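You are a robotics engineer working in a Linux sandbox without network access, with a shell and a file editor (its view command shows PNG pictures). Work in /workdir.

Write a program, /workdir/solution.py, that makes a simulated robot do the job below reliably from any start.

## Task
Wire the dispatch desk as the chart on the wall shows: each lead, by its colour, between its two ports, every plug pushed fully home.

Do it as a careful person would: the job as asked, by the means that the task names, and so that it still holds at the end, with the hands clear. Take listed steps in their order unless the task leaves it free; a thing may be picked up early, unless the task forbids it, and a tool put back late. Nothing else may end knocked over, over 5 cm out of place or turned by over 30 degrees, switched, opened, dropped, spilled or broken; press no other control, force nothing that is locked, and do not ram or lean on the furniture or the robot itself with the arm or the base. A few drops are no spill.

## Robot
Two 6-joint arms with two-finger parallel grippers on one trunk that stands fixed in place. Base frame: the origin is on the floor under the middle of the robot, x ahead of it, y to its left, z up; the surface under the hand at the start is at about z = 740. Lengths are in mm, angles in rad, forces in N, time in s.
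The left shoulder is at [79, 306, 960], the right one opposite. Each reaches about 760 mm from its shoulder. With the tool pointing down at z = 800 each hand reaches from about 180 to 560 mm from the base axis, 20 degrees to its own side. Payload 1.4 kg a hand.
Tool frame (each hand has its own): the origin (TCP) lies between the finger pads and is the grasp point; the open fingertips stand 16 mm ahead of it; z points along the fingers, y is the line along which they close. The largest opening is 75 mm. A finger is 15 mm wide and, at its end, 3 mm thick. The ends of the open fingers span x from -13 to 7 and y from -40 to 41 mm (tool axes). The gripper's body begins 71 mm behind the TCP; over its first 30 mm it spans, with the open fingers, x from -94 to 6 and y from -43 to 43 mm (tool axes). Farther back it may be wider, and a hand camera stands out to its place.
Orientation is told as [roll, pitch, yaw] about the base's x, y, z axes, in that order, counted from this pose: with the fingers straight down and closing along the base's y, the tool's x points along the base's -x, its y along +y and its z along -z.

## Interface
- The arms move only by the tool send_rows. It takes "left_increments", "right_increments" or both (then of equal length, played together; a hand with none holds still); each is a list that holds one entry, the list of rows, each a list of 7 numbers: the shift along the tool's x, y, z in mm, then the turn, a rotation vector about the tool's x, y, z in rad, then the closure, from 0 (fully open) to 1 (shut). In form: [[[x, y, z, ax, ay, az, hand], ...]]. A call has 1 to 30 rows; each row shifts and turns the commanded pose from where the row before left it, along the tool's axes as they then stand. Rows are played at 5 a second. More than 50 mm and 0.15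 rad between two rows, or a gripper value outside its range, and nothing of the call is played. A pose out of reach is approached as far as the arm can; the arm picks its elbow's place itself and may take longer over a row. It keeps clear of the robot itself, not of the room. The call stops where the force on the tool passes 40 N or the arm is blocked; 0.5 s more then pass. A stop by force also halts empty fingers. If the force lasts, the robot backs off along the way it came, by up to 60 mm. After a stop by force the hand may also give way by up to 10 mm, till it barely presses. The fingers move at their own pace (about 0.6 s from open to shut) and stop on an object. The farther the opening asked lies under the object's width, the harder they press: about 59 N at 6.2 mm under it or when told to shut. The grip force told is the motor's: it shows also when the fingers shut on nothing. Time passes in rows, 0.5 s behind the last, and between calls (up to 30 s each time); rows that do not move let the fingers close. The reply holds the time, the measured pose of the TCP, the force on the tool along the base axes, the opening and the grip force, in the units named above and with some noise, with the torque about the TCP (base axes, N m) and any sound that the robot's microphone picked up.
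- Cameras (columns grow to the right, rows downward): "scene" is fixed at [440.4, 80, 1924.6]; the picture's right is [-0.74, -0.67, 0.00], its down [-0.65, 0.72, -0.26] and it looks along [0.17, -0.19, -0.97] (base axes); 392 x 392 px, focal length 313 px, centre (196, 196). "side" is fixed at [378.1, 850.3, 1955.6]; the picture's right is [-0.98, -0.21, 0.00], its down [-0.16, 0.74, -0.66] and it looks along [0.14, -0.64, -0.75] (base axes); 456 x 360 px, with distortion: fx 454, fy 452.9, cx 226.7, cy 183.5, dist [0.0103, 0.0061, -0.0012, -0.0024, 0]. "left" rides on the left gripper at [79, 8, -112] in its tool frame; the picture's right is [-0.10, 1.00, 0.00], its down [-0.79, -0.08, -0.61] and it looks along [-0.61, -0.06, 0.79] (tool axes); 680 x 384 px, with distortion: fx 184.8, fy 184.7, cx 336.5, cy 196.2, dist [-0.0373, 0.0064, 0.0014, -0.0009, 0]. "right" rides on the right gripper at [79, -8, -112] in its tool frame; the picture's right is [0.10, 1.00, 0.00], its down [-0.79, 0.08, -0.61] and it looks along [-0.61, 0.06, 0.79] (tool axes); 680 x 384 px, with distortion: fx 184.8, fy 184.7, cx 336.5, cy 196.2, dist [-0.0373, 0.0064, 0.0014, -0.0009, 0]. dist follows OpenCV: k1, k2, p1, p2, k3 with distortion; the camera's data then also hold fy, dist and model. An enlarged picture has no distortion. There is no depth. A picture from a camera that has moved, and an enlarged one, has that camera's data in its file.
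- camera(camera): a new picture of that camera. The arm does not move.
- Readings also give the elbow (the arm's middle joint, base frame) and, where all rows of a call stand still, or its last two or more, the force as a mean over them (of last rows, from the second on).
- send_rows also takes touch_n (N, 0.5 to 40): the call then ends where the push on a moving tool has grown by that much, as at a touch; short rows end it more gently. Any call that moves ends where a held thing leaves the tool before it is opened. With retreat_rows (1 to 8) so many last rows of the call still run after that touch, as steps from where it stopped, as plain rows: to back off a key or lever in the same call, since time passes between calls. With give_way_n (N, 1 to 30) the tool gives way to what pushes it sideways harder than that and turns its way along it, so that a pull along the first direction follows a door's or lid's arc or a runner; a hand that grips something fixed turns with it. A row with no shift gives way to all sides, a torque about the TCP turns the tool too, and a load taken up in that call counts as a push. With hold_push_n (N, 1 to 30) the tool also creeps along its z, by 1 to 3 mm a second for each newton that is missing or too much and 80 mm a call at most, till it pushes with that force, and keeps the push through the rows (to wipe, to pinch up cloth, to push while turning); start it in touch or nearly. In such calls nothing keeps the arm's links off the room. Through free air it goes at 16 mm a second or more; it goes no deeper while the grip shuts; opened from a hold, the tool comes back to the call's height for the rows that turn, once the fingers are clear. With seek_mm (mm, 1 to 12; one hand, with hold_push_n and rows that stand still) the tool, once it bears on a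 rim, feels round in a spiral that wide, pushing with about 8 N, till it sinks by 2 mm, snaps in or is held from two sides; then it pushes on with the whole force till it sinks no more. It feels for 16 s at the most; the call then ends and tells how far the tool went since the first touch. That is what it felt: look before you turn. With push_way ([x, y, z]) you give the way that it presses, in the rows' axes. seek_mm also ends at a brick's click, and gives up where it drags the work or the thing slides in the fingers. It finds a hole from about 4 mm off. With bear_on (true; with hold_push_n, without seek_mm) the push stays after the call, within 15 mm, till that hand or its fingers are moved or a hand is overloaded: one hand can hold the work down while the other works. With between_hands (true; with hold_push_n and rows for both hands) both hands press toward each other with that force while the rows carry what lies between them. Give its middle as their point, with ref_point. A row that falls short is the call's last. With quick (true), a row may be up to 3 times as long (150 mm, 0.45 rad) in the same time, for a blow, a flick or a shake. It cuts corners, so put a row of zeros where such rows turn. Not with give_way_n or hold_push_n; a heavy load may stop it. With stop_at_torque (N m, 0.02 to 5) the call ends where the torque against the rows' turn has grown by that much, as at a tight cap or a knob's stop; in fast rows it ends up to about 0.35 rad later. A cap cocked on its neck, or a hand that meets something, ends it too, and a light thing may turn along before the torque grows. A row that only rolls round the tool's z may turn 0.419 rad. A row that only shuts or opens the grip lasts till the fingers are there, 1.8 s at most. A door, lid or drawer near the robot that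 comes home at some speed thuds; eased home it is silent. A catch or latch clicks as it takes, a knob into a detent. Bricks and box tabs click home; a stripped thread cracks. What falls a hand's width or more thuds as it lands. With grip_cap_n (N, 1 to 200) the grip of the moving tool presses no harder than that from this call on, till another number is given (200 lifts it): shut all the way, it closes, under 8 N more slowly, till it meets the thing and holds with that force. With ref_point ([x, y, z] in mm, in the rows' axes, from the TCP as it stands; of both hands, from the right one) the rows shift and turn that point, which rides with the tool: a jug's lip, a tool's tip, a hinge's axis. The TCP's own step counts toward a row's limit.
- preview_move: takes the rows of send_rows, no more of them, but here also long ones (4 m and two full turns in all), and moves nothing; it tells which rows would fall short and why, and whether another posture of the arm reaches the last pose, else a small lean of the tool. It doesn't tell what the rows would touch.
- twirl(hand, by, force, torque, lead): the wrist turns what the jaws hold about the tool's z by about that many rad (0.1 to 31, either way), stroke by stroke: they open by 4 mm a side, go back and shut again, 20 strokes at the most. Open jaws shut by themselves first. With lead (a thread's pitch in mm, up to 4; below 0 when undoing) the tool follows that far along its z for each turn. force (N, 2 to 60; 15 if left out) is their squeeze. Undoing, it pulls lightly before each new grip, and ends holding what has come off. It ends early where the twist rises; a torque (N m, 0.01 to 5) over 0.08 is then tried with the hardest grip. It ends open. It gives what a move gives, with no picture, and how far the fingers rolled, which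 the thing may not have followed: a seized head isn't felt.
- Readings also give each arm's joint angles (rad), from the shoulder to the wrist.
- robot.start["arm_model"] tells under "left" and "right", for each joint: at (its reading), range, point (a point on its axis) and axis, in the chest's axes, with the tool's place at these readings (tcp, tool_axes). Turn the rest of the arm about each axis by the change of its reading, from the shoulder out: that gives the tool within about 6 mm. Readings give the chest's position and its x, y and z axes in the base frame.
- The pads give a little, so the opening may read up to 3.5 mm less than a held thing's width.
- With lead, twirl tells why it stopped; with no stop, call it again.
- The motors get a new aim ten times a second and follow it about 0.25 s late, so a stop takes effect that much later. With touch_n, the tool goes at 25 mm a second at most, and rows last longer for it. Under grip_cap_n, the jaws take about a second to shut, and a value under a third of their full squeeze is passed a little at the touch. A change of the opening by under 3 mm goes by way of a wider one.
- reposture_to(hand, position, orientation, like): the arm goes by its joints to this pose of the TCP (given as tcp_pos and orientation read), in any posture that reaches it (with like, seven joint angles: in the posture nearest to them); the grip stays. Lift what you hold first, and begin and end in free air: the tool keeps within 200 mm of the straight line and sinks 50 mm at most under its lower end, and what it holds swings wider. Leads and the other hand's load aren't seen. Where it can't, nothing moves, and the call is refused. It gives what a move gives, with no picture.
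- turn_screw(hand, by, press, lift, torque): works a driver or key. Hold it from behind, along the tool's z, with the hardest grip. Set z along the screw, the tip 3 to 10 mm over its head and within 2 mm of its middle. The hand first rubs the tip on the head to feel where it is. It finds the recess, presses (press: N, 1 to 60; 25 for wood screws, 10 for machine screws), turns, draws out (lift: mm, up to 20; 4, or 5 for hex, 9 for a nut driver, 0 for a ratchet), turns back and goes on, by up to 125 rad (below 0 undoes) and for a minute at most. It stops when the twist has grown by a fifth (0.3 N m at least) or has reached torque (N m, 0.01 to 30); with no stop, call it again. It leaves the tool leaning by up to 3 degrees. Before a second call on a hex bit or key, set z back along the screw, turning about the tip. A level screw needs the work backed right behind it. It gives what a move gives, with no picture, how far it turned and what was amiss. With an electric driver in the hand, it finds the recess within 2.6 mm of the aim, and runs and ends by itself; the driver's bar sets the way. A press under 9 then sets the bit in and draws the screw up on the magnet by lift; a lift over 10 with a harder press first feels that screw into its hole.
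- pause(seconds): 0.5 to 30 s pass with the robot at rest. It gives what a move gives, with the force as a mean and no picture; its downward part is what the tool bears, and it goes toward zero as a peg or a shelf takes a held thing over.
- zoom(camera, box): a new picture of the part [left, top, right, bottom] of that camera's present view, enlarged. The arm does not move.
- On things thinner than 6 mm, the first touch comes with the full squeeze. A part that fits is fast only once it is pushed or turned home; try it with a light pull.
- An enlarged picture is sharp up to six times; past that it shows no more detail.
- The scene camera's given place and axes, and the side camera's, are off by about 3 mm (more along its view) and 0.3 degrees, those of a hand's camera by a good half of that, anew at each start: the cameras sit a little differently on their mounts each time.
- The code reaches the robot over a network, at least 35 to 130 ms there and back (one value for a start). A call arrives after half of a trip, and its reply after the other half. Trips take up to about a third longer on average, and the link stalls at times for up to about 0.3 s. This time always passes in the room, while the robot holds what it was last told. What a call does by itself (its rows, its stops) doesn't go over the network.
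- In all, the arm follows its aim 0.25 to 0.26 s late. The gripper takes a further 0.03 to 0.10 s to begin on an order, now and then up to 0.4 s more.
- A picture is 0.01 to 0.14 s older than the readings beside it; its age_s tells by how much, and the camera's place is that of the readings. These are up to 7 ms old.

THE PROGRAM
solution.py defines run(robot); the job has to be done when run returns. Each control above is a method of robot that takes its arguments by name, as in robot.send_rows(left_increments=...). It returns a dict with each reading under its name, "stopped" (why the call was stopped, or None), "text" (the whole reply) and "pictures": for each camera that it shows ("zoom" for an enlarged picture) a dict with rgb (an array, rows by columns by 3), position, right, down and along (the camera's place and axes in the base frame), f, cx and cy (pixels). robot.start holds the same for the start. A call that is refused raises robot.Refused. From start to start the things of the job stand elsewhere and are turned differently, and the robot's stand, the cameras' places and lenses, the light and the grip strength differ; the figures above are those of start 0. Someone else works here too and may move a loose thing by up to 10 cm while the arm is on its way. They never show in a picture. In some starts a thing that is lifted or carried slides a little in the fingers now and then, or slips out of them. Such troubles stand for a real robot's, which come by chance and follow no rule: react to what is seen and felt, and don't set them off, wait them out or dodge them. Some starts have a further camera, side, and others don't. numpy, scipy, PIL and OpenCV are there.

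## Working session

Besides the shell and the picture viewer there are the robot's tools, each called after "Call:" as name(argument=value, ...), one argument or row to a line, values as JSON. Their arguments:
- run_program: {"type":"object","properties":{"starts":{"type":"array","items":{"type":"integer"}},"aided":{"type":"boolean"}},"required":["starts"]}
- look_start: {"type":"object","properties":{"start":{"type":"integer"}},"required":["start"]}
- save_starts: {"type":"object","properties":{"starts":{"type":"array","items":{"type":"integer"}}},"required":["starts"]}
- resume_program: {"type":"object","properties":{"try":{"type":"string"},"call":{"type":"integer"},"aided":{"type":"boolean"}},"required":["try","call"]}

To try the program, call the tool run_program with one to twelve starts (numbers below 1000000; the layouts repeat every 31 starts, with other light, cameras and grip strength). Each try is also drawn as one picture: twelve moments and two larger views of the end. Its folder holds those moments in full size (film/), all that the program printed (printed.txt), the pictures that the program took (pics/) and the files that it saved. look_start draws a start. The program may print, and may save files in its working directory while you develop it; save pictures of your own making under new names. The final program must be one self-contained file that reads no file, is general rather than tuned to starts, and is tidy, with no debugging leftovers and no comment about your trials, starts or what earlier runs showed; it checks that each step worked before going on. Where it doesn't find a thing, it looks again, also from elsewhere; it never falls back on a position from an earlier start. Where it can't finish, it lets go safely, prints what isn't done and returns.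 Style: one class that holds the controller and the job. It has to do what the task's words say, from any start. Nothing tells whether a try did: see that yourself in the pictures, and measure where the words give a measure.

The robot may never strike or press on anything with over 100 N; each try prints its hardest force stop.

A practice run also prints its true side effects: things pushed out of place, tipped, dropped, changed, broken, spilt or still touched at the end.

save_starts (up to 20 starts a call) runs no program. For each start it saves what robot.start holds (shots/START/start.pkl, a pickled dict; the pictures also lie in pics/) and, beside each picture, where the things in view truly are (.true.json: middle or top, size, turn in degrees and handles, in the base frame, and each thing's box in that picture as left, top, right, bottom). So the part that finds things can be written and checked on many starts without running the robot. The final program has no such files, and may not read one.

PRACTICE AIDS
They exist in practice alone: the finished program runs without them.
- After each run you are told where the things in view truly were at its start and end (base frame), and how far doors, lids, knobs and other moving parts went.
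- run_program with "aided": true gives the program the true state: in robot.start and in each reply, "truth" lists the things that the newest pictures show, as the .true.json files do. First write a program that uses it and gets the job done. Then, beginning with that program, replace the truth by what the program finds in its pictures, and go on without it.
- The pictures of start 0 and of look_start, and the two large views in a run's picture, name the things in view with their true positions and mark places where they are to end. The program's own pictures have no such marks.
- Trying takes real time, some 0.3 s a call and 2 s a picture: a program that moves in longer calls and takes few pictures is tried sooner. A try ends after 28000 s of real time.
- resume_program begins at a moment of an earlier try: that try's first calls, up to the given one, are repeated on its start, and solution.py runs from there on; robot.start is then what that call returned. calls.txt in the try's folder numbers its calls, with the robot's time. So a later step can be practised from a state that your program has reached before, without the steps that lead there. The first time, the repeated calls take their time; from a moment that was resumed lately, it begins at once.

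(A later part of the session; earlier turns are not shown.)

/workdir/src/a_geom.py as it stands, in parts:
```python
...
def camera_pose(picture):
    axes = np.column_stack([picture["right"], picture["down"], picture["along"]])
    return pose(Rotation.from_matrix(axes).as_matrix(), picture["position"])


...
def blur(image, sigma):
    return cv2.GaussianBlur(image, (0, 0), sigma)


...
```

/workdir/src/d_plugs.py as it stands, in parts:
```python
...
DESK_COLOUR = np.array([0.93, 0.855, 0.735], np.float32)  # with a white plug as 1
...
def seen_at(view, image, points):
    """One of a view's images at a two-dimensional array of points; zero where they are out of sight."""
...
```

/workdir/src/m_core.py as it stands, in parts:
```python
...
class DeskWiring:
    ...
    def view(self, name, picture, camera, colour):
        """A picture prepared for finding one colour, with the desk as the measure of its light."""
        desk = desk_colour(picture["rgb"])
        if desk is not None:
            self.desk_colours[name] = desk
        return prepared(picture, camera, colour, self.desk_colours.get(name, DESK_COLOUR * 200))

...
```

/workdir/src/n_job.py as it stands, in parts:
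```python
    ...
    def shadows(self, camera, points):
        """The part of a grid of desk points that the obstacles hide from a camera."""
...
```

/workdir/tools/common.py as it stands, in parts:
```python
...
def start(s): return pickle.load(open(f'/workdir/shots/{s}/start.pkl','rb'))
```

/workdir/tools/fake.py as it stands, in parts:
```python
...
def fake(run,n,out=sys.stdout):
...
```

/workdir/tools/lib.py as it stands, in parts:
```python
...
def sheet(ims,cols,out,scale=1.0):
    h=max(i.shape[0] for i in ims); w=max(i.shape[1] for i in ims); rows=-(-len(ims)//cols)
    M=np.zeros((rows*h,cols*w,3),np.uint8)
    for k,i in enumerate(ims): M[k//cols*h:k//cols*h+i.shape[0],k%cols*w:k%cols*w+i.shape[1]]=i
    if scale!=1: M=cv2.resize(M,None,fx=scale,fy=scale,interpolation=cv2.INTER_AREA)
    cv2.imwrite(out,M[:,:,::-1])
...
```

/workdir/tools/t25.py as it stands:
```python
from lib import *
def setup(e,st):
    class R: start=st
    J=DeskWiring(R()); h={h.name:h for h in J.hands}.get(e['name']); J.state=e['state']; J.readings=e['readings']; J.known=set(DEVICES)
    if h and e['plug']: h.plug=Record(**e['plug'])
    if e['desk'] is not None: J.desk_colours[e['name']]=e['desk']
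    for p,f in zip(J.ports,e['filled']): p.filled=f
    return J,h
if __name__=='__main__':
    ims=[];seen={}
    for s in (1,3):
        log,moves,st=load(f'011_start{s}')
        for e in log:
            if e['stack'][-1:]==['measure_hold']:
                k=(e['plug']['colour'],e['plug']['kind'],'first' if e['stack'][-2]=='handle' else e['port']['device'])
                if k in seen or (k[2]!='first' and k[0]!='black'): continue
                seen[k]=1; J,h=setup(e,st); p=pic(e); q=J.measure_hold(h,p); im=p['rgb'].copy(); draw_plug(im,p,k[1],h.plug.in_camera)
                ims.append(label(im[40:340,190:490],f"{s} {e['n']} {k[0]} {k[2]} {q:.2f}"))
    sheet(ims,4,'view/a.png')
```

```bash
cd /workdir && sed -n 1,310p src/n_job.py
```

```text
    # ---- finding the devices

    def look_at_front(self, hand, name, yaw):
        """Measures a front from a slant, which also teaches the filter about the arm."""
        front = apply(self.device(name), (0, 0, DEVICES[name].level))
        for slant in (yaw, yaw / 2, 0):
            tool = leaning(front + about("z", slant) @ (-115, 0, 80), slant, 35)
            if self.room(hand, tool) > 0.05 and clearance(apply(tool, hand_shape(40)), self.obstacles()) > 15:
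                self.travel(hand, tool)
                self.track(hand, self.close_view(hand, front, 320))
                return

    def find_devices(self):
        """Each hand scans the row of devices and takes a closer look at those on its side."""
        for across, hand in product((170, 20, 320, 450), self.hands):
            if self.sought or across == 170:
                self.park()
                self.travel(hand, leaning((350, across * hand.side, DESK + 165), 0, 38))
                picture = self.close_view(hand, apply(self.tool(hand), (-45, 0, 190)), 600)
                shown = self.track(hand, picture)
                self.sought.difference_update(shown)
                if self.sought:
                    shown += self.discover(hand, picture, sorted(self.sought))
                shown.sort(key=lambda name: -hand.side * self.device(name)[1, 3])
                for name, yaw in zip(shown, (45, -45)):
                    self.look_at_front(hand, name, yaw * hand.side)
        self.sought.clear()

    # ---- mapping the desk

    def shadows(self, camera, points):
        """The part of a grid of desk points that the obstacles hide from a camera."""
        hidden, eye = np.zeros(points.shape[:2], np.uint8), camera[:3, 3]
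        for frame, low, high in self.obstacles():
            rays = apply(frame, corners(*zip(low, high))) - eye
            spots = eye + rays * (points[0, 0, 2] - eye[2]) / rays[:, 2:] - points[0, 0]
            cv2.fillConvexPoly(hidden, cv2.convexHull(np.int32(spots[:, 1::-1].round())), 1)
        return hidden > 0

    def survey(self):
        """Maps the desk before the devices from above, with the devices as landmarks."""
        def mosaic():
            top = np.zeros(points.shape, np.float32)
            for tile in tiles:
                view = self.view("scene", tile.picture, tile.camera, "black")
                top[:, tile.own] = seen_at(view, view.balanced, points[:, tile.own])
            tints = np.log(blur(top, 1.0) / DESK_COLOUR + 0.01)
            return top, (np.ptp(tints, axis=2) < 0.1) & (tints[..., 1] > -0.8)

        self.park()
        fronts = np.array([self.device(name)[:2, 3] for name in self.known])
        low = np.round(fronts.min(0) - (310, 230))
        points = desk_points(low, np.round(fronts.max(0) + (60, 200)))
        scene = self.robot.start["pictures"]["scene"]
        pixels, tiles = project(scene, apply(inverse(camera_pose(scene)), points)), []
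        for own in np.array_split(np.arange(points.shape[1]), 3):
            wide = slice(max(own[0] - 35, 0), own[-1] + 35)
            first, last = pixels[:, wide].min((0, 1)), pixels[:, wide].max((0, 1))
            picture = self.enlarged("scene", (first + last) / 2, len(scene["rgb"]) / (last - first).max())
            tiles.append(Record(picture=picture, camera=camera_pose(picture), own=own, wide=wide))
        hidden = self.shadows(camera_pose(scene), points)
        scores = cv2.matchTemplate(np.float32(~mosaic()[1]), np.float32(hidden[28:-28, 28:-28]), cv2.TM_SQDIFF)
        for tile in tiles:
            tile.camera[:2, 3] += np.subtract(28, cv2.minMaxLoc(scores)[2][::-1])
        top, bare = mosaic()
        edge = np.argmax(bare.mean(1) > 0.6)
        things = ndimage.maximum_filter(ndimage.uniform_filter(np.float32(bare | hidden), 31) < 0.04, 35)
        free = ~ndimage.maximum_filter(hidden, 5) & ~things & (points[..., 0] >= low[0] + edge)
        self.desk = Record(points=points, tiles=tiles, free=free, edge=low[0] + edge, front=np.median(fronts[:, 0]),
                           leads={colour: np.float32(likeness(top, colour) * (free & top.any(2)))
                                  for colour in CHART})

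    def on_map(self, image, points):
        spots = np.atleast_2d(points)[None, :, :2] - self.desk.points[0, 0, :2]
        return sample(np.float32(image), spots[..., ::-1])[0]

    def distance_map(self, colour):
        """How far each place on the desk is from all but the lead of this colour."""
        others = sum(lead for name, lead in self.desk.leads.items() if name != colour)
        return ndimage.distance_transform_edt(self.desk.free & (blur(others, 1.0) < 0.4))

    def search_from_above(self, colour):
        """The loose plugs of a colour in the last survey's pictures."""
        plugs = []
        for tile, kind in product(self.desk.tiles, {port.kind for port in self.open_ports(colour)}):
            plugs += find_lying(self.view("scene", tile.picture, tile.camera, colour), kind,
                                self.desk.points[:, tile.wide], self.desk.free[:, tile.wide])
        return plugs

    def search_by_hand(self, colour):
        """Looks over the desk with the hand cameras, for plugs that are hidden from above."""
        points, plugs = self.desk.points, []
        for hand in self.hands:
            hand.opening = 75.0
            for y in np.linspace(*points[0, [0, -1], 1], 9)[1::2]:
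                if y * hand.side >= 0:
                    self.travel(hand, leaning((self.desk.front - 110, y, DESK + 190), 0, 8))
                    picture = self.close_view(hand, (self.desk.front - 120, y, DESK), 520)
                    self.track(hand, picture)
                    view = self.view(hand.name, picture, self.camera(hand), colour)
                    allowed = (points[..., 0] > self.desk.edge - 10) & ~self.shadows(view.camera, points)
                    for kind in {port.kind for port in self.open_ports(colour)}:
                        plugs += find_lying(view, kind, points, allowed)
            self.park()
        return plugs

    # ---- planning

    def open_ports(self, colour):
        return [port for port in self.ports
                if port.colour == colour and not port.filled and port.device in self.known]

    def partner(self, port):
        return next(other for other in self.ports if other.colour == port.colour and other is not port)

    def next_lead(self):
        """A lead that is begun comes first, then those near the devices or with plugs that roll over easily."""
        def cost(colour):
            ports, places = self.open_ports(colour), self.desk.points[blur(self.desk.leads[colour], 1.0) > 0.6]
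            begun = len(ports) == 1 or any(port.plug_seen is not None for port in ports)
            distance = self.desk.front - np.median(places[:, 0]) if len(places) else 300
            return distance * (0.6 if ports[0].kind == "net" else 1) - 250 * begun + 35 * self.setbacks[colour]

        return min((colour for colour in CHART if self.open_ports(colour) and self.setbacks[colour] < 12),
                   key=cost, default=None)

    def assign(self, colour, plugs):
        """Pairs a lead's open ports with the plugs that are to go into them."""
        def misfit(port, plug):
            place = middle_of(plug.pose)
            cost = 300 * (1 - plug.merit) + 0.00015 * min(abs(place[1] - self.port_pose(port)[1, 3]), 600) ** 2
            if port.plug_seen is not None:
                cost += 0.4 * min(np.linalg.norm(place - port.plug_seen), 120)
            return cost + 70 * sum(same_plug(plug.pose, old.plug) for old in self.failed_grasps if old.phantom)

        options = [[(port, plug) for plug in plugs if plug.kind == port.kind] for port in self.open_ports(colour)]
        choices = [[pair] for pairs in options for pair in pairs]
        if len(options) == 2:
            choices += [[one, other] for one, other in product(*options)
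                        if not same_plug(one[1].pose, other[1].pose)]
        return min([[]] + choices, key=lambda choice: sum(misfit(*pair) - 230 for pair in choice))

    def can_plug(self, hand, port, tool_on_plug):
        """Whether a hand that holds a plug like this reaches the port and stays clear of the device."""
        home = self.port_pose(port) @ tool_on_plug
        before = self.port_pose(port) @ pose(None, (-60, 0, 25)) @ tool_on_plug
        shape = apply(home, hand_shape(16))
        return (self.room(hand, home) > 0.12 and self.room(hand, before) > 0.05
                and clearance(shape, self.obstacles()) > 0.5 and shape[:, 2].min() > DESK + 10)

    def can_grasp(self, hand, tool):
        """The joint room of a grasp, and how near the hand comes to things on its way down."""
        room = self.room(hand, tool)
        if room >= 0.06:
            room = min(room, self.room(hand, shifted(tool, UP * HOVER)))
        if room < 0.06:
            return room, -99.0
        shape = apply(tool, hand_shape(28))
        return room, clearance(np.vstack([shape + UP * rise for rise in range(0, 80, 10)]), self.obstacles())

    def clutter(self, colour, kind, plug, at):
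        """How much else lies where the fingers would grip a plug, from 0 to 1."""
        half = PLUGS[kind].width / 2
        spots = corners(np.arange(-8, 9) - at, np.arange(-half - 9, half + 9.1), 0)
        cover = sum(self.on_map(lead, apply(plug, spots)) * (name != colour or np.abs(spots[:, 1]) > half + 4)
                    for name, lead in self.desk.leads.items())
        return min(1.0, 4 * np.mean(cover))

    def best_grasp(self, port, plug):
        """The best way to take a plug: fit for plugging if that can be had, else for laying it aside."""
        level = lying(plug.kind, middle_of(plug.pose), heading(plug.pose))
        clutter = {at: self.clutter(port.colour, plug.kind, level, at) for at in (GRIP_AT, 23, 14, 7)}
        failed = [old for old in self.failed_grasps if same_plug(level, old.plug)]
        options = []
        for hand, lean, yaw, at, tilt in product(self.hands, (LEAN, 20, 0, -20), (0, 180), clutter, (0, 16, -16)):
            on_plug = grasp_on(PLUGS[plug.kind].height, yaw, lean, at)
            tool = level @ pose(about("x", tilt)) @ on_plug
            room, space = self.can_grasp(hand, tool)
            if space < 0:
                continue
            direct = lean == LEAN and yaw == 0 and at >= GRIP_AT and self.can_plug(hand, port, on_plug)
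            way = (hand.name, lean, yaw, at, tilt)
            cost = (abs(at - GRIP_AT) * 4 + 300 * clutter[at] if direct else
                    110 + abs(at - 14) + abs(lean - 10) / 2 + yaw / 3 + 150 * clutter[at])
            cost += 300 * max(0, 0.18 - room) + 10 * max(0, 14 - space) + 3 * abs(tilt)
            cost += sum(12 * sum(new == tried for new, tried in zip(way, old.way)) for old in failed)
            options.append(Record(hand=hand, port=port, way=way, plug=level, tool=tool, cost=cost, phantom=False))
        return min(options, key=lambda grasp: grasp.cost, default=None)

    def next_grasp(self, pairs):
        """Chooses among a lead's plugs; the end that pulls the other after it is the better."""
        grasps = [grasp for grasp in (self.best_grasp(*pair) for pair in pairs) if grasp and grasp.cost < 400]
        return min(grasps, default=None, key=lambda grasp: grasp.cost - sum(
            np.linalg.norm(middle_of(plug.pose) - self.port_pose(grasp.port)[:3, 3])
            for port, plug in pairs if port is not grasp.port))

    def resting_place(self, hand, port):
        """Where to lay the held plug so that a hand can take it for plugging.

        A plug that is held on its side is set on an edge, from where it falls flat.
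        """
        on_plug, here = inverse(self.held(hand)), hand.plug.taken_from
        wanted = grasp_on(PLUGS[port.kind].height, 0, LEAN, GRIP_AT)
        takers = [taker for taker in self.hands if self.room(taker, self.port_pose(port) @ wanted) > 0.12]
        before = apply(self.port_pose(port), (-130, 0, 0))[:2]
        anchor = apply(self.port_pose(self.partner(port)), (-TAIL - 30, 0, 0))[:2]
        spots = corners(np.arange(self.desk.edge + 90, self.desk.front - 75, 11),
                        self.desk.points[0, 80:-80:17, 1], 0)[:, :2]
        moves = spots - middle_of(here)[:2]
        costs = (0.4 * np.linalg.norm(moves, axis=1) + 0.4 * np.maximum(0, -moves @ here[:2, 0])
                 + 0.35 * np.linalg.norm(spots - before, axis=1)
                 + 4 * np.maximum(0, 32 - self.on_map(self.distance_map(port.colour), spots)))
        if self.partner(port).filled:
            slack = max(np.linalg.norm(place - anchor) for place in (middle_of(here)[:2], before))
            costs += 8 * np.maximum(0, np.linalg.norm(spots - anchor, axis=1) - max(slack - 30, 150))
        options = []
        for index, yaw, roll in product(np.argsort(costs)[:180:3], range(-120, 121, 20),
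                                        (38, -38) if hand.plug.on_side else (0,)):
            spot = lying(port.kind, spots[index], yaw, 0, 90 + np.sign(roll) * 90 - roll if roll else 0)
            room, space = self.can_grasp(hand, spot @ on_plug)
            if space < 14:
                continue
            ease = max([self.room(taker, spot @ pose(about("x", roll - 180 * (roll > 0))) @ wanted)
                        for taker in takers], default=0)
            level = lying(port.kind, spots[index], yaw)
            ease -= max(0, 18 - clearance(apply(level @ wanted, hand_shape(28)), self.obstacles())) / 30
            untwists = roll * (level[:2, 1] @ (anchor - spots[index])) * (-1) ** (port.rolls // 2) <= 0
            options.append((costs[index] + 0.5 * abs(wrap(yaw - heading(here))) + 0.1 * abs(yaw)
                            + 400 * max(0, 0.4 - ease) + 200 * max(0, 0.15 - room) + 150 * (not untwists)
                            + 100 * self.clutter(port.colour, port.kind, level, GRIP_AT), spot))
        return min(options, key=lambda option: option[0], default=(0, here))[1]

    # ---- taking a plug and laying it down

    def look_at_lying(self, hand, colour, kinds, guess):
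        picture = self.close_view(hand, middle_of(guess), 150)
        view = self.view(hand.name, picture, self.camera(hand), colour)
        fits = [fit_lying(view, kind, [lying(kind, middle_of(guess), heading(guess) + yaw)
                                       for yaw in (*range(-24, 25, 6), 170, 180, 190)],
                          grid((26, 1.3), (26, 1.3), (0, 1))) for kind in kinds]
        if max(fit.merit for fit in fits) < 0.96:
            fits = [fit_tilted(view, fit) for fit in fits]
        return max(fits, key=lambda fit: fit.merit)

    def descend(self, hand, tool):
        """Lowers the tool to about this pose, until the fingers meet the desk."""
        self.steer(hand, shifted(tool, UP * 22))
        self.steer(hand, shifted(tool, UP * 14))
        for rise in (3, -1.5, -3.5, -5.5):
            self.steer(hand, shifted(tool, UP * rise))
            if self.tool(hand)[2, 3] > tool[2, 3] + rise + (1.3 if rise < 0 else 3.0):
                break

    def close_on(self, hand, expected):
        """Grips a plug; where more is caught, the fingers slide down close along it and grip again."""
        width = self.grip(hand, 0.0)
        if width > expected - 0.4:
            self.grip(hand, width + 7)
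            tool = self.tool(hand)
            self.command(hand, self.angles_for(hand, shifted(tool, UP * 8)))
            self.grip(hand, expected + 2.5)
            self.command(hand, self.angles_for(hand, shifted(tool, -UP * 2)))
            width = self.grip(hand, 0.0)
        return width + PAD_GIVE

    def take(self, grasp):
        """Grips a plug and lifts it; returns the port that this plug turns out to be for."""
        hand, colour, (_, lean, yaw, at, tilt) = grasp.hand, grasp.port.colour, grasp.way
        ports = {port.kind: port for port in self.open_ports(colour) + [grasp.port]}
        hand.opening = 40.0
        self.travel(hand, shifted(grasp.tool, UP * HOVER))
        plug = self.look_at_lying(hand, colour, ports, grasp.plug)
        direction, pitch, roll = attitude(plug.pose)
        if plug.merit < 0.6 or abs(wrap(direction - heading(grasp.plug))) > 90:
            grasp.phantom = True
            raise RuntimeError(f"the {colour} plug does not lie as it was seen")
        across, height = PLUGS[plug.kind].width, PLUGS[plug.kind].height
        if abs(roll) > 55:
            across, height, roll = height, across, roll - np.sign(roll) * 90
        if abs(roll) > 14:
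            tilt = np.clip(roll - np.sign(roll) * 10, -30, 30)
        on_plug = grasp_on(height, yaw, lean, at)
        tool = turned(middle_of(plug.pose), direction, np.clip(pitch, -4, 20), tilt) @ on_plug
        if self.room(hand, tool) < 0.01:
            raise RuntimeError(f"the {colour} plug lies out of the wrist's reach")
        hand.opening = across + 12
        self.descend(hand, tool)
        width = self.close_on(hand, across)
        if not 8.5 < width < 21:
            raise RuntimeError(f"the fingers did not close on the {colour} plug")
        misfit, kind, on_side = min((abs(size - width) + 0.5 * (kind != plug.kind), kind, on_side) for kind in ports
                                    for on_side, size in enumerate((PLUGS[kind].width, PLUGS[kind].height)))
        if misfit > 1.4:
            kind, on_side = plug.kind, across < height
        gripped = self.tool(hand) @ inverse(on_plug) @ pose(about("x", 90 * on_side))
        gripped[2, 3] += (middle_of(plug.pose) - middle_of(gripped))[2] / 2
        hand.plug = Record(colour=colour, kind=kind, on_side=on_side, square=misfit <= 1.4 and not on_side,
                           least_opening=7.0, taken_from=gripped, in_camera=inverse(self.camera(hand)) @ gripped)
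        self.command(hand, self.angles_for(hand, shifted(tool, UP * HOVER)), 12.0)
        self.check_hold(hand)
        return ports[kind]

    def measure_hold(self, hand, picture=None, least=0.65):
        """Fits the plug between the fingers; returns whether the fit was good enough to keep."""
        plug, prior = hand.plug, self.camera(hand) @ hand.plug.in_camera
        picture = picture or self.close_view(hand, middle_of(prior), 75)
        view = self.view(hand.name, picture, self.camera(hand), plug.colour)
        pivot = pose(None, (-GRIP_AT, 0, 0))
        guesses = search_plug(view, plug.kind, [prior @ pivot @ pose(about("y", pitch)) @ inverse(pivot)
```

```bash
cd /workdir && sed -n 310,620p src/n_job.py; cat dev/trace.py build.sh tools/fake.py
```

```text
        guesses = search_plug(view, plug.kind, [prior @ pivot @ pose(about("y", pitch)) @ inverse(pivot)
                                                for pitch in range(-20, 17, 4)],
                              grid((6, 3), (4, 0.8), (6, 0.8)) @ prior[:3, :3].T, 4)
        fit = max((fit_plug(view, plug.kind, start, prior, spread([4, 3, 3], [2, 5, 1]), True)
                   for start in [prior] + [guess for _, guess in guesses]),
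                  key=lambda each: each.quality + outline_score(view, plug.kind, each.pose))
        if fit.quality > least:
            plug.in_camera = inverse(self.camera(hand)) @ fit.pose
        plug.quality = fit.quality
        return fit.quality > least

    def let_go(self, hand):
        """Opens the fingers a little and draws them back."""
        hand.plug = None
        self.grip(hand, np.clip(self.readings[f"{hand.name}_opening"] + 12, 20.0, 40.0))
        tool = self.tool(hand)
        self.command(hand, self.angles_for(hand, shifted(tool, UP * 25 - tool[:3, 2] * 20)), 10.0)

    def lay_down(self, hand, port):
        spot = self.resting_place(hand, port)
        tool = spot @ inverse(self.held(hand))
        port.rolls += hand.plug.on_side
        self.travel(hand, shifted(tool, UP * 16))
        for rise in (8, 3, -1, -4):
            self.steer(hand, shifted(tool, UP * rise))
            if rise < 8 and self.tool(hand)[2, 3] > tool[2, 3] + rise + 1.5:
                break
        self.let_go(hand)
        port.plug_seen = middle_of(spot)

    def cable_grasp(self, colour, goal):
        """A hand and a pose of its tool for gripping a lead's cable near a place."""
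        spots, directions = find_cable(self.desk.leads[colour], self.desk.points)
        if len(spots) == 0:
            raise RuntimeError(f"the {colour} lead is nowhere on the desk")
        costs = (np.abs(np.linalg.norm(spots - goal(spots), axis=1) - 30 - 15 * (self.setbacks[colour] % 4))
                 + 8 * np.maximum(0, 20 - self.on_map(self.distance_map(colour), spots)))
        for index in np.argsort(costs)[::6]:
            for lean, hand, yaw in product((0, 20, -20), self.hands, (0, 180)):
                tool = flat(*spots[index, :2], directions[index] + yaw) @ grasp_on(0, 0, lean, 0)
                room, space = self.can_grasp(hand, tool)
                if room > 0.2 and space > 12:
                    return hand, tool, spots[index]
        raise RuntimeError(f"the {colour} lead is out of reach")

    def tug(self, colour, pairs):
        """Draws a lead by its cable into the open, when its plug cannot be seen or taken."""
        def loose_end(spots):
            if pairs:
                return middle_of(pairs[0][1].pose)
            if spots[:, 0].min() < self.desk.edge + 12:
                return spots[spots[:, 0].argmin()]
            return spots[np.linalg.norm(spots - anchor, axis=1).argmax()]

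        port = self.open_ports(colour)[0]
        anchor = apply(self.port_pose(self.partner(port)), (-TAIL - 20, 0, 0))
        hand, tool, spot = self.cable_grasp(colour, loose_end)
        hand.opening = 40.0
        self.travel(hand, shifted(tool, UP * HOVER))
        view = self.view(hand.name, self.close_view(hand, spot, 150), self.camera(hand), colour)
        points = desk_points(spot - 35, spot + 35) - UP * 3.5
        seen = find_cable(seen_at(view, view.like, points), points)[0] - spot
        if len(seen) == 0:
            raise RuntimeError(f"the {colour} cable does not lie where it was seen")
        tool = shifted(tool, seen[np.linalg.norm(seen, axis=1).argmin()] * (1, 1, 0))
        hand.opening = 20.0
        self.descend(hand, tool)
        self.grip(hand, 0.0)
        goal = np.array([self.desk.front - 120, np.clip(self.port_pose(port)[1, 3], spot[1] - 120, spot[1] + 120),
                         spot[2]])
        if self.partner(port).filled:
            reach = np.linalg.norm(spot - anchor) / np.linalg.norm(goal - anchor)
            goal[:2] = (anchor + (goal - anchor) * min(1.0, 0.9 * reach))[:2]
        self.travel(hand, shifted(tool, (goal - spot) / 3 + UP * 70))
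        self.travel(hand, shifted(tool, goal - spot + UP * 15), 130.0)
        self.let_go(hand)
        port.plug_seen = None

    # ---- plugging

    def tip(self, hand, port):
        """Where the held plug's tip is: how deep in the port, and how far left of it and above it."""
        return apply(inverse(self.port_pose(port)) @ self.tool(hand) @ self.held(hand),
                     (PLUGS[port.kind].tip[0], 0, 0))

    def tool_at(self, hand, port, tip):
        """The tool's pose that holds the plug square to its port, with the tip at this place."""
        return (self.port_pose(port) @ pose(None, np.subtract(tip, (PLUGS[port.kind].tip[0], 0, 0)))
                @ inverse(self.held(hand)))

    def line_of_sight(self, hand):
        """The way from the camera to the held plug's tip, in the plug's axes, per mm of depth."""
        way = (PLUGS[hand.plug.kind].tip[0], 0, 0) - inverse(hand.plug.in_camera)[:3, 3]
        return way / way[0]

    def look_at_port(self, hand, port, width, fresh=None):
        """Measures the port's front; returns the picture."""
        picture = self.close_view(hand, apply(self.port_pose(port), (0, 0.2 * port.across, -8)), width)
        if port.device not in self.track(hand, picture, fresh) and not fresh:
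            self.loosen(self.devices[port.device], (12, 12, 6))
            if port.device not in self.track(hand, picture):
                return None
        return picture

    def bring(self, hand, port):
        """Carries the plug to a little before its port, stopping beside it to measure the front."""
        side = np.sign(apply(inverse(self.port_pose(port)), self.port_pose(self.partner(port))[:3, 3])[1])
        lowest = 75.0 if self.partner(port).filled or port.kind == "net" else 110.0
        self.loosen(self.devices[port.device], (1, 1, 0.5))
        for tip in ((-55, 32 * side, 25), (-55, -32 * side, 40)):
            self.travel(hand, self.tool_at(hand, port, tip), lowest)
            if self.look_at_port(hand, port, 240):
                self.steer(hand, self.tool_at(hand, port, (-30, 0, 14)), 12.0)
                return
        self.sought.add(port.device)
        raise RuntimeError(f"the {port.device} is not where it was")

    def aim(self, hand, port, offset):
        """Moves the tip up to the mouth of the port.

        It goes along the camera's line of sight, so that an error in the plug's distance does no harm.
        """
        for depth in (-16, -10):
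            self.steer(hand, self.tool_at(hand, port, offset + depth * self.line_of_sight(hand)))
        self.measure_hold(hand, self.look_at_port(hand, port, 140, port.device), 0.85)
        sight = self.line_of_sight(hand)
        for depth in (-7, -5, -4, -3.5, -3.2, -3, -3):
            self.steer(hand, self.tool_at(hand, port, offset + depth * sight))
            tip = self.tip(hand, port)
            if depth > -6 and np.abs(tip - offset - tip[0] * sight).max() < 0.5:
                break

    def feed(self, hand, port, offset):
        """Goes on until the tip meets resistance."""
        tension, sight = self.tension(hand), self.line_of_sight(hand)
        for depth in (2, 5, 8, 11, 14):
            tip = offset + np.r_[depth, min(depth, 3) * sight[1:]]
            self.command(hand, self.angles_for(hand, self.tool_at(hand, port, tip)) + tension, 3.0)
            if self.tip(hand, port)[0] < depth - 2.5:
                break

    def press(self, hand, port, push, down=0.0):
        """Winds up the soft joints so that the tip pushes into the port and down, the plug staying square."""
        tool = self.tool_at(hand, port, self.tip(hand, port))
        force = self.port_pose(port)[:3, :3] @ (push, 0, -down)
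        point = apply(self.held(hand), (PLUGS[port.kind].tip[0] - 2, 0, 0))
        angles = (self.angles_for(hand, tool)
                  + joint_torques(hand.arm, joint_angles(hand.arm, tool), force, point) / STIFFNESS)
        played = self.play(hand, self.ramp_to(hand, joint_angles(hand.arm, hand.aim), angles, 40.0))
        self.check_hold(hand)
        return played

    def push_home(self, hand, port):
        """Pushes ever harder, and also down so that the device stays put; returns whether it snapped."""
        self.heard.discard("snap")
        first = self.tip(hand, port)
        for push in (5, 8, 11, 13, 15, 17, 19, 21):
            played = self.press(hand, port, push, 1.1 * (push - 5))
            moved = self.tip(hand, port) - first
            depth = moved[0] - FLEX * (push - 3)
            if ("snap" in self.heard or not played or abs(moved[1]) > 5 or moved[2] < -5
                    or depth > PLUGS[port.kind].tip[0] + 2 or (push >= 13 and depth < 0.7)):
                break
        self.press(hand, port, 0.0)
        self.loosen(self.devices[port.device], (2, 1.5, 1))
        return "snap" in self.heard

    def back_out(self, hand, port):
        """Pulls lightly; returns whether the plug came free, which one that is home does not."""
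        first = self.tip(hand, port)[0]
        for pull in (2.0, 3.5, 5.0, 6.5, 8.0):
            self.press(hand, port, -pull, -0.7 * pull)
            if self.tip(hand, port)[0] + FLEX * pull < first - 4:
                self.command(hand, self.angles_for(hand, self.tool_at(hand, port, (-30, 0, 10))), 15.0)
                return True
        self.press(hand, port, 0.0)
        return False

    def plug_in(self, hand, port):
        self.bring(hand, port)
        for offset in np.array([(0, 0, 0), (0, 0, 0.7), (0, 0, -1.5), (0, 1.3, 1), (0, -1.3, 1)]):
            self.aim(hand, port, offset)
            if not self.can_plug(hand, port, inverse(self.held(hand))):
                break
            self.feed(hand, port, offset)
            if self.push_home(hand, port) or not self.back_out(hand, port):
                port.filled, port.plug_seen = True, None
                self.let_go(hand)
                return
            over_desk = self.port_pose(port) @ pose(about("y", 22), (-70, 0, 5)) @ inverse(self.held(hand))
            self.travel(hand, over_desk, 0.0)
            self.measure_hold(hand)
            self.bring(hand, port)
        raise RuntimeError(f"the {port.colour} plug did not go into the {port.device}")

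    # ---- checking the plugs that are in

    def shows_plug(self, port):
        """Whether the last survey shows the lead's colour before this port."""
        spots = apply(self.port_pose(port), corners(range(-32, -15, 2), range(-4, 5, 2), 3))[None]
        views = [self.view("scene", tile.picture, tile.camera, port.colour) for tile in self.desk.tiles]
        return max(seen_at(view, view.like, spots).mean() for view in views) > 0.3

    def inspect(self, port):
        """Looks closely at a plug that may have come loose, and pushes it home again if it still hangs in."""
        on_plug = grasp_on(PLUGS[port.kind].height, 0, LEAN, GRIP_AT)
        hand = max(self.hands, key=lambda each: self.room(each, self.port_pose(port) @ on_plug))
        if not all(other.parked for other in self.hands if other is not hand):
            self.park()
        hand.opening, port.inspected = 40.0, True
        self.travel(hand, self.port_pose(port) @ pose(None, (-25, 0, 75)) @ on_plug)
        picture = self.look_at_port(hand, port, 200)
        if not picture:
            self.sought.add(port.device)
            raise RuntimeError(f"the {port.device} is not where it was")
        home = self.port_pose(port)
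        score, plug = search_plug(self.view(hand.name, picture, self.camera(hand), port.colour), port.kind,
                                  [home @ pose(None, (-5, 0, 0))], grid((7, 0.5), (2, 0.5), (0, 1)) @ home[:3, :3].T)[0]
        if score < 0.2:
            port.filled = False
        elif (inverse(home) @ plug)[0, 3] < -2.5:
            hand.opening = PLUGS[port.kind].width + 12
            for shift in ((-10, 0, 25), (-3, 0, 8), (0, 0, 0)):
                self.steer(hand, plug @ pose(None, shift) @ on_plug, 15.0)
            self.grip(hand, 0.0)
            hand.plug = Record(colour=port.colour, kind=port.kind, least_opening=7.0,
                               in_camera=inverse(on_plug @ self.camera_on_tool(hand)))
            port.filled = self.push_home(hand, port) or not self.back_out(hand, port)
            self.let_go(hand)

    def check_plugs(self):
        """Inspects the plugs that are in doubt; returns whether there were any."""
        if "pop" in self.heard:
            self.heard.discard("pop")
            self.in_doubt = [port for port in self.ports if port.filled]
        self.in_doubt = self.in_doubt or [port for port in self.ports
                                          if port.filled and not port.inspected and not self.shows_plug(port)]
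        any_in_doubt = bool(self.in_doubt)
        self.in_doubt.sort(key=lambda port: self.port_pose(port)[1, 3])
        while self.in_doubt:
            self.inspect(self.in_doubt.pop())
        return any_in_doubt

    # ---- the job

    def handle(self, grasp):
        """Takes one plug, and plugs it in or lays it where it can be taken for that."""
        hand = grasp.hand
        self.failed_grasps.append(grasp)
        port = self.take(grasp)
        try:
            if grasp.way[1:3] == (LEAN, 0) and hand.plug.square:
                self.measure_hold(hand)
                if self.can_plug(hand, port, inverse(self.held(hand))):
                    self.plug_in(hand, port)
        finally:
            if hand.plug:
                self.lay_down(hand, port)

    def work_on(self, colour):
        """Brings a lead one step on."""
        self.setbacks[colour] += 1
        pairs = (self.assign(colour, self.search_from_above(colour))
                 or self.assign(colour, self.search_by_hand(colour)))
        grasp = self.next_grasp(pairs)
        if grasp:
            self.handle(grasp)
        else:
            self.tug(colour, pairs)

    def step(self):
        """Looks at the desk and does the next thing; returns whether there was anything to do."""
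        if self.sought:
            self.find_devices()
        if not self.known:
            return False
        self.survey()
        if self.check_plugs():
            return True
        colour = self.next_lead()
        if colour:
            self.work_on(colour)
        return bool(colour)

    def run(self):
        for _ in range(60):
            try:
                if not self.step():
                    break
            except (RuntimeError, self.robot.Refused) as setback:
                print(f"Trying again: {setback}.")
                for hand in self.hands:
                    if not hand.parked:
                        self.let_go(hand)
        for port in self.ports:
            if not port.filled:
                print(f"Not done: the {port.colour} lead is not in the {port.device}'s {port.label} port.")


import pickle, time, traceback, copy
np.set_printoptions(precision=1,suppress=True,linewidth=200)
CAP=1000
def extra(st): return [l for l in st['text'].split('\n') if not l.startswith(('left_','right_','t:','chest','left joints','right joints','stops so far'))]
def show(T): return np.r_[T[:3,3],np.degrees(turn_vector(T[:3,:3]))]
class Enough(BaseException): pass
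class Proxy:
    def __init__(s,r,start=None,n=0): s.r=r; s.start=start or r.start; s.Refused=r.Refused; s.n=n; s.truth=r.start.get('truth'); s.t0=r.start['t']; s.dead=False
    def __getattr__(s,k):
        def call(**kw):
            if s.dead: raise Enough()
            s.n+=1; out=getattr(s.r,k)(**kw); s.truth=out.get('truth',s.truth); s.dead=out.get('t',0)>s.t0+CAP
            return out
        return call
class Traced(DeskWiring):
    def __init__(s,robot):
        super().__init__(Proxy(robot)); s.open()
    def open(s): s.f=open('trace.txt','w'); s.log=[]; s.moves=[]; s.stack=[]; s.snaps={}
    def snap(s): s.snaps[s.robot.n]=copy.deepcopy({k:v for k,v in vars(s).items() if k not in('robot','f','log','moves','stack','snaps','desk','readings')})
    def say(s,*a): print(f"[{s.robot.n} {s.readings['t']:.0f}]"+' '*len(s.stack),*a,file=s.f,flush=True)
    def true_plug(s,h,colour=None,dev=None):
        colour=colour or h.plug.colour
        T=[t for t in s.robot.truth or [] if t['name']==colour+' plug']
        if not T: return ''
        t=min(T,key=lambda t:np.linalg.norm(t['centre']-s.tool(h)[:3,3]))
        return f"TRUE {t['centre']} yaw {wrap(t['yaw']+90)} tilt {t['tilt']} "+' '.join(f"dev {d['centre'][:2]} {wrap(d['yaw']+90)}" for d in s.robot.truth if d['name'].split()[-1]==dev and 'yaw' in d)
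    def enlarged(s,name,pixel,factor):
        p=super().enlarged(name,pixel,factor); h={h.name:h for h in s.hands}.get(name)
        s.log.append(dict(n=s.robot.n,name=name,stack=list(s.stack),picture={k:v for k,v in p.items() if k!='rgb'},png=cv2.imencode('.png',p['rgb'])[1].tobytes(),truth=s.robot.truth,state=s.state.copy(),
            camera=s.camera(h) if h else None,tool=s.tool(h) if h else None,plug=dict(vars(h.plug)) if h and h.plug else None,readings={k:v for k,v in s.readings.items() if k not in('pictures','truth','arm_model')},desk=s.desk_colours.get(name),
            port=dict(vars(s.port)) if getattr(s,'port',None) else None,guess=getattr(s,'guess',None),filled=[p.filled for p in s.ports]))
        return p
    def play(s,h,postures):
        ok=super().play(h,postures); e=extra(s.readings)
        s.moves.append((s.robot.n,h.name,list(s.stack),joint_angles(h.arm,h.aim),s.read_angles(h),s.readings[h.name+'_wrist_force'],len(postures),s.readings[h.name+'_opening']))
        if e: s.say('!',e)
        return ok
def hook(name,before=None,after=None):
    if not hasattr(DeskWiring,name): return
    def f(s,*a,**k):
        if name=='step': s.snap()
        if before: s.say(name,*before(s,*a))
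        s.stack.append(name); t=time.process_time()
        try: r=getattr(DeskWiring,name)(s,*a,**k)
        except Exception as e:
            if not getattr(e,'said',0): s.say('SETBACK',e); e.said=1
            raise
        finally: s.stack.pop()
        if after: s.say(name,'->',*after(s,r,*a),f'cpu {time.process_time()-t:.1f}' if time.process_time()-t>1 else '')
        return r
    setattr(Traced,name,f)
def _h(s,g):
    s.port=p=g.port; s.guess=g.plug; return (p.colour,p.device,g.way,round(g.cost),middle_of(g.plug)[:2].round(),round(heading(g.plug)))
def _i(s,p): s.port=p; return (p.colour,p.device)
brief=lambda r:','.join(f"({f.kind} {middle_of(f.pose)[0]:.0f} {middle_of(f.pose)[1]:.0f} {heading(f.pose):.0f} m{f.merit:.2f})" for f in r)
force=lambda s,h:s.readings[h.name+'_wrist_force']
heldtip=lambda s,h: show(leaning((0,0,0),0,LEAN)@s.held(h))
hook('handle',_h)
hook('tug',lambda s,c,p:(c,len(p)))
hook('inspect',_i,lambda s,r,p:(p.filled,))
hook('discover',None,lambda s,r,*a:(r,))
hook('find_devices',None,lambda s,r:[s.state[p].round(1) for n,p in s.devices.items()])
hook('survey',None,lambda s,r:((s.desk.tiles[0].camera-camera_pose(s.desk.tiles[0].picture))[:2,3],s.desk.edge,round(s.desk.front)))
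hook('search_from_above',None,lambda s,r,c:(c,brief(r),))
hook('search_by_hand',None,lambda s,r,c:(c,brief(r),))
hook('next_grasp',None,lambda s,r,p:(len(p),))
hook('look_at_lying',None,lambda s,r,h,c,*a:(r.kind,round(r.merit,2),apply(r.pose,((PLUGS[r.kind].tip[0]-38)/2,0,0)),np.round(attitude(r.pose)),s.true_plug(h,c)))
hook('grip',None,lambda s,r,h,o:(round(o,1),r,'z',round(apply(s.tool(h),FINGERTIP)[:,2].min()-DESK,1),force(s,h)))
hook('measure_hold',None,lambda s,r,h,*a:(round(h.plug.quality,2),heldtip(s,h)))
hook('look_at_port',None,lambda s,r,h,p,*a:(bool(r),s.tip(h,p) if h.plug else '',s.state[s.devices[p.device]],s.true_plug(h,p.colour,p.device)))
hook('aim',None,lambda s,r,h,p,o:(o,s.tip(h,p),force(s,h),s.true_plug(h)))
hook('feed',None,lambda s,r,h,p,o:(s.tip(h,p),force(s,h),s.true_plug(h,None,p.device)))
hook('press',None,lambda s,r,h,p,F,*a:(f'F {F:.1f}',s.tip(h,p),show(inverse(s.port_pose(p))@s.tool(h)@s.held(h))[3:],force(s,h),s.true_plug(h,None,p.device)))
hook('push_home',None,lambda s,r,*a:(r,))
hook('back_out',None,lambda s,r,*a:(r,))
hook('resting_place',None,lambda s,r,*a:(middle_of(r).round(),np.round(attitude(r))))
for n in ('step','take','bring','lay_down','let_go','travel','steer','descend'): hook(n)
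def go(J):
    try: J.run()
    except Enough: print('time cap')
    except Exception: J.say(traceback.format_exc()); print(traceback.format_exc()[-400:])
    finally:
        pickle.dump((J.log,J.moves,dict(J.robot.start)),open('log.pkl','wb')); pickle.dump(J.snaps,open('snaps.pkl','wb'))
def resumed(robot,run,n):
    J=Traced.__new__(Traced); vars(J).update(pickle.load(open(f'/workdir/runs/{run}/snaps.pkl','rb'))[n])
    J.robot=Proxy(robot,pickle.load(open(f'/workdir/runs/{run}/log.pkl','rb'))[2],n); J.readings=robot.start; J.desk=None; J.open()
    return J
def run(robot): go(Traced(robot))
#!/bin/bash
cd /workdir
if [ "$1" = dev ]; then cat src/*.py dev/trace.py $2 > solution.py; else cat src/*.py > solution.py; printf '\n\ndef run(robot):\n    DeskWiring(robot).run()\n' >> solution.py; fi
python -m py_compile solution.py
# dry run of survey + planning on logged scene pictures: fake.py run n
from t25 import *
exec(open('/workdir/dev/trace.py').read())
def fake(run,n,out=sys.stdout):
    log,moves,st=load(run); es=[e for e in log if n<=e['n']<n+3]; it=iter(es)
    class R:
        start=st; Refused=Exception
        def zoom(s,camera,box): return {'text':'','pictures':{'zoom':pic(next(it))}}
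    os.chdir('/tmp'); J=Traced(R()); os.chdir('/workdir'); J.f=out; e=es[0]
    J.state=e['state']; J.readings=e['readings']; J.known=set(DEVICES); J.sought=set()
    for p,f in zip(J.ports,e['filled']): p.filled=f
    for h in J.hands: h.parked=True
    J.survey(); return J,e
def mapview(J):
    d=J.desk; top=np.zeros(d.points.shape,np.float32)
    for t in d.tiles: v=J.view('scene',t.picture,t.camera,'black'); top[:,t.own]=seen_at(v,v.balanced,d.points[:,t.own])
    im=np.uint8(np.clip(top*200,0,255)); im[d.free^ndimage.binary_erosion(d.free)]=(255,0,255)
    im[d.leads['white']>0.5]=(0,255,255); return im
if __name__=='__main__':
    ims=[]
    for a in sys.argv[1:]:
        run,n=a.split(':'); J,e=fake(run,int(n)); print('next',J.next_lead(),[J.shows_plug(p) for p in J.ports if p.filled]); ims.append(label(mapview(J),a))
        for c in CHART:
            if J.open_ports(c):
                pairs=J.assign(c,DeskWiring.search_from_above(J,c)); t=time.time(); g=DeskWiring.next_grasp(J,pairs)
                print(c,brief([p[1] for p in pairs]),g and _h(J,g)[1:4],round(time.time()-t,1))
    sheet(ims,2,'view/a.png',0.65)
```

```bash
cd /workdir && cat tools/lib.py tools/t25.py tools/cond.py && cat > tools/t26.py <<'EOF'
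from fake import *
ims=[]
for a in sys.argv[1:]:
    run,n=a.split(':'); J,e=fake(run,int(n)); d=J.desk
    top=np.zeros(d.points.shape,np.float32)
    for t in d.tiles: v=J.view('scene',t.picture,camera_pose(t.picture),'black'); top[:,t.own]=seen_at(v,v.balanced,d.points[:,t.own])
    tints = np.log(blur(top, 1.0) / DESK_COLOUR + 0.01); bare=(np.ptp(tints, axis=2) < 0.1) & (tints[..., 1] > -0.8)
    hidden=J.shadows(camera_pose(J.robot.start['pictures']['scene']),d.points)
    im=np.uint8(np.clip(top*200,0,255)); im2=np.uint8(np.dstack([bare]*3)*255)
    for i in (im,im2): i[hidden^ndimage.binary_erosion(hidden)]=(255,0,255)
    ims+=[im,im2]
sheet(ims,2,'view/a.png',0.8)
EOF
cd tools && python t26.py 011_start0:17 011_start1:15 011_start2:145 011_start3:178
```

```text
from common import *
import time,os
for f in sorted(glob.glob('/workdir/src/*.py')): pass
exec(''.join(open(f).read() for f in sorted(glob.glob('/workdir/src/*.py'))))
def draw_plug(im,p,kind,G,col=(255,0,255),k=1):
    pl,n,sc=plug_outline(p,kind,G)
    for u in project(p,apply(G,pl)): cv2.circle(im,tuple(np.int32(np.round(((u+.5)*k-.5)*16))),12,col,-1,cv2.LINE_AA,4)
    u=project(p,apply(G,[PLUGS[kind].tip[0],0,0])); cv2.drawMarker(im,tuple(np.int32((u+.5)*k)),col,cv2.MARKER_CROSS,8)
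def load(run):
    log,moves,st=pickle.load(open(f'/workdir/runs/{run}/log.pkl','rb')); return log,moves,st
def pic(e):
    p=dict(e['picture']); p['rgb']=cv2.imdecode(np.frombuffer(e['png'],np.uint8),1); return p
def true_plug(e,colour,near):
    T=[t for t in e['truth'] or [] if t['name']==colour+' plug']
    return min(T,key=lambda t:np.linalg.norm(t['centre']-near)) if T else None
def sheet(ims,cols,out,scale=1.0):
    h=max(i.shape[0] for i in ims); w=max(i.shape[1] for i in ims); rows=-(-len(ims)//cols)
    M=np.zeros((rows*h,cols*w,3),np.uint8)
    for k,i in enumerate(ims): M[k//cols*h:k//cols*h+i.shape[0],k%cols*w:k%cols*w+i.shape[1]]=i
    if scale!=1: M=cv2.resize(M,None,fx=scale,fy=scale,interpolation=cv2.INTER_AREA)
    cv2.imwrite(out,M[:,:,::-1])
def label(im,t,flip=True):
    im=np.ascontiguousarray(im[::-1,::-1] if flip else im)
    cv2.putText(im,t,(4,16),0,0.5,(0,0,0),3); cv2.putText(im,t,(4,16),0,0.5,(0,255,255),1); return im
from lib import *
def setup(e,st):
    class R: start=st
    J=DeskWiring(R()); h={h.name:h for h in J.hands}.get(e['name']); J.state=e['state']; J.readings=e['readings']; J.known=set(DEVICES)
    if h and e['plug']: h.plug=Record(**e['plug'])
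    if e['desk'] is not None: J.desk_colours[e['name']]=e['desk']
    for p,f in zip(J.ports,e['filled']): p.filled=f
    return J,h
if __name__=='__main__':
    ims=[];seen={}
    for s in (1,3):
        log,moves,st=load(f'011_start{s}')
        for e in log:
            if e['stack'][-1:]==['measure_hold']:
                k=(e['plug']['colour'],e['plug']['kind'],'first' if e['stack'][-2]=='handle' else e['port']['device'])
                if k in seen or (k[2]!='first' and k[0]!='black'): continue
                seen[k]=1; J,h=setup(e,st); p=pic(e); q=J.measure_hold(h,p); im=p['rgb'].copy(); draw_plug(im,p,k[1],h.plug.in_camera)
                ims.append(label(im[40:340,190:490],f"{s} {e['n']} {k[0]} {k[2]} {q:.2f}"))
    sheet(ims,4,'view/a.png')
import sys,re
L=open(f'runs/{sys.argv[1]}/trace.txt').read().split('\n'); a,b=map(int,sys.argv[2:4]); pat=sys.argv[4] if len(sys.argv)>4 else 'handle|SETBACK|!|push_home|resting|measure_hold ->'
for l in L:
    m=re.match(r'\[(\d+) ',l)
    if m and a<=int(m[1])<=b and re.search(pat,l): print(re.sub(r'\.0\b','',re.sub(r' +',' ',l))[:170])
[3 53] survey -> [-12.  -6.] 235.0 528 
[3 48] survey -> [-26. -11.] 227.0 515 
[3 282] survey -> [-28.   3.] 164.0 462 
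[3 238] survey -> [-28.  10.] 220.0 510 
```

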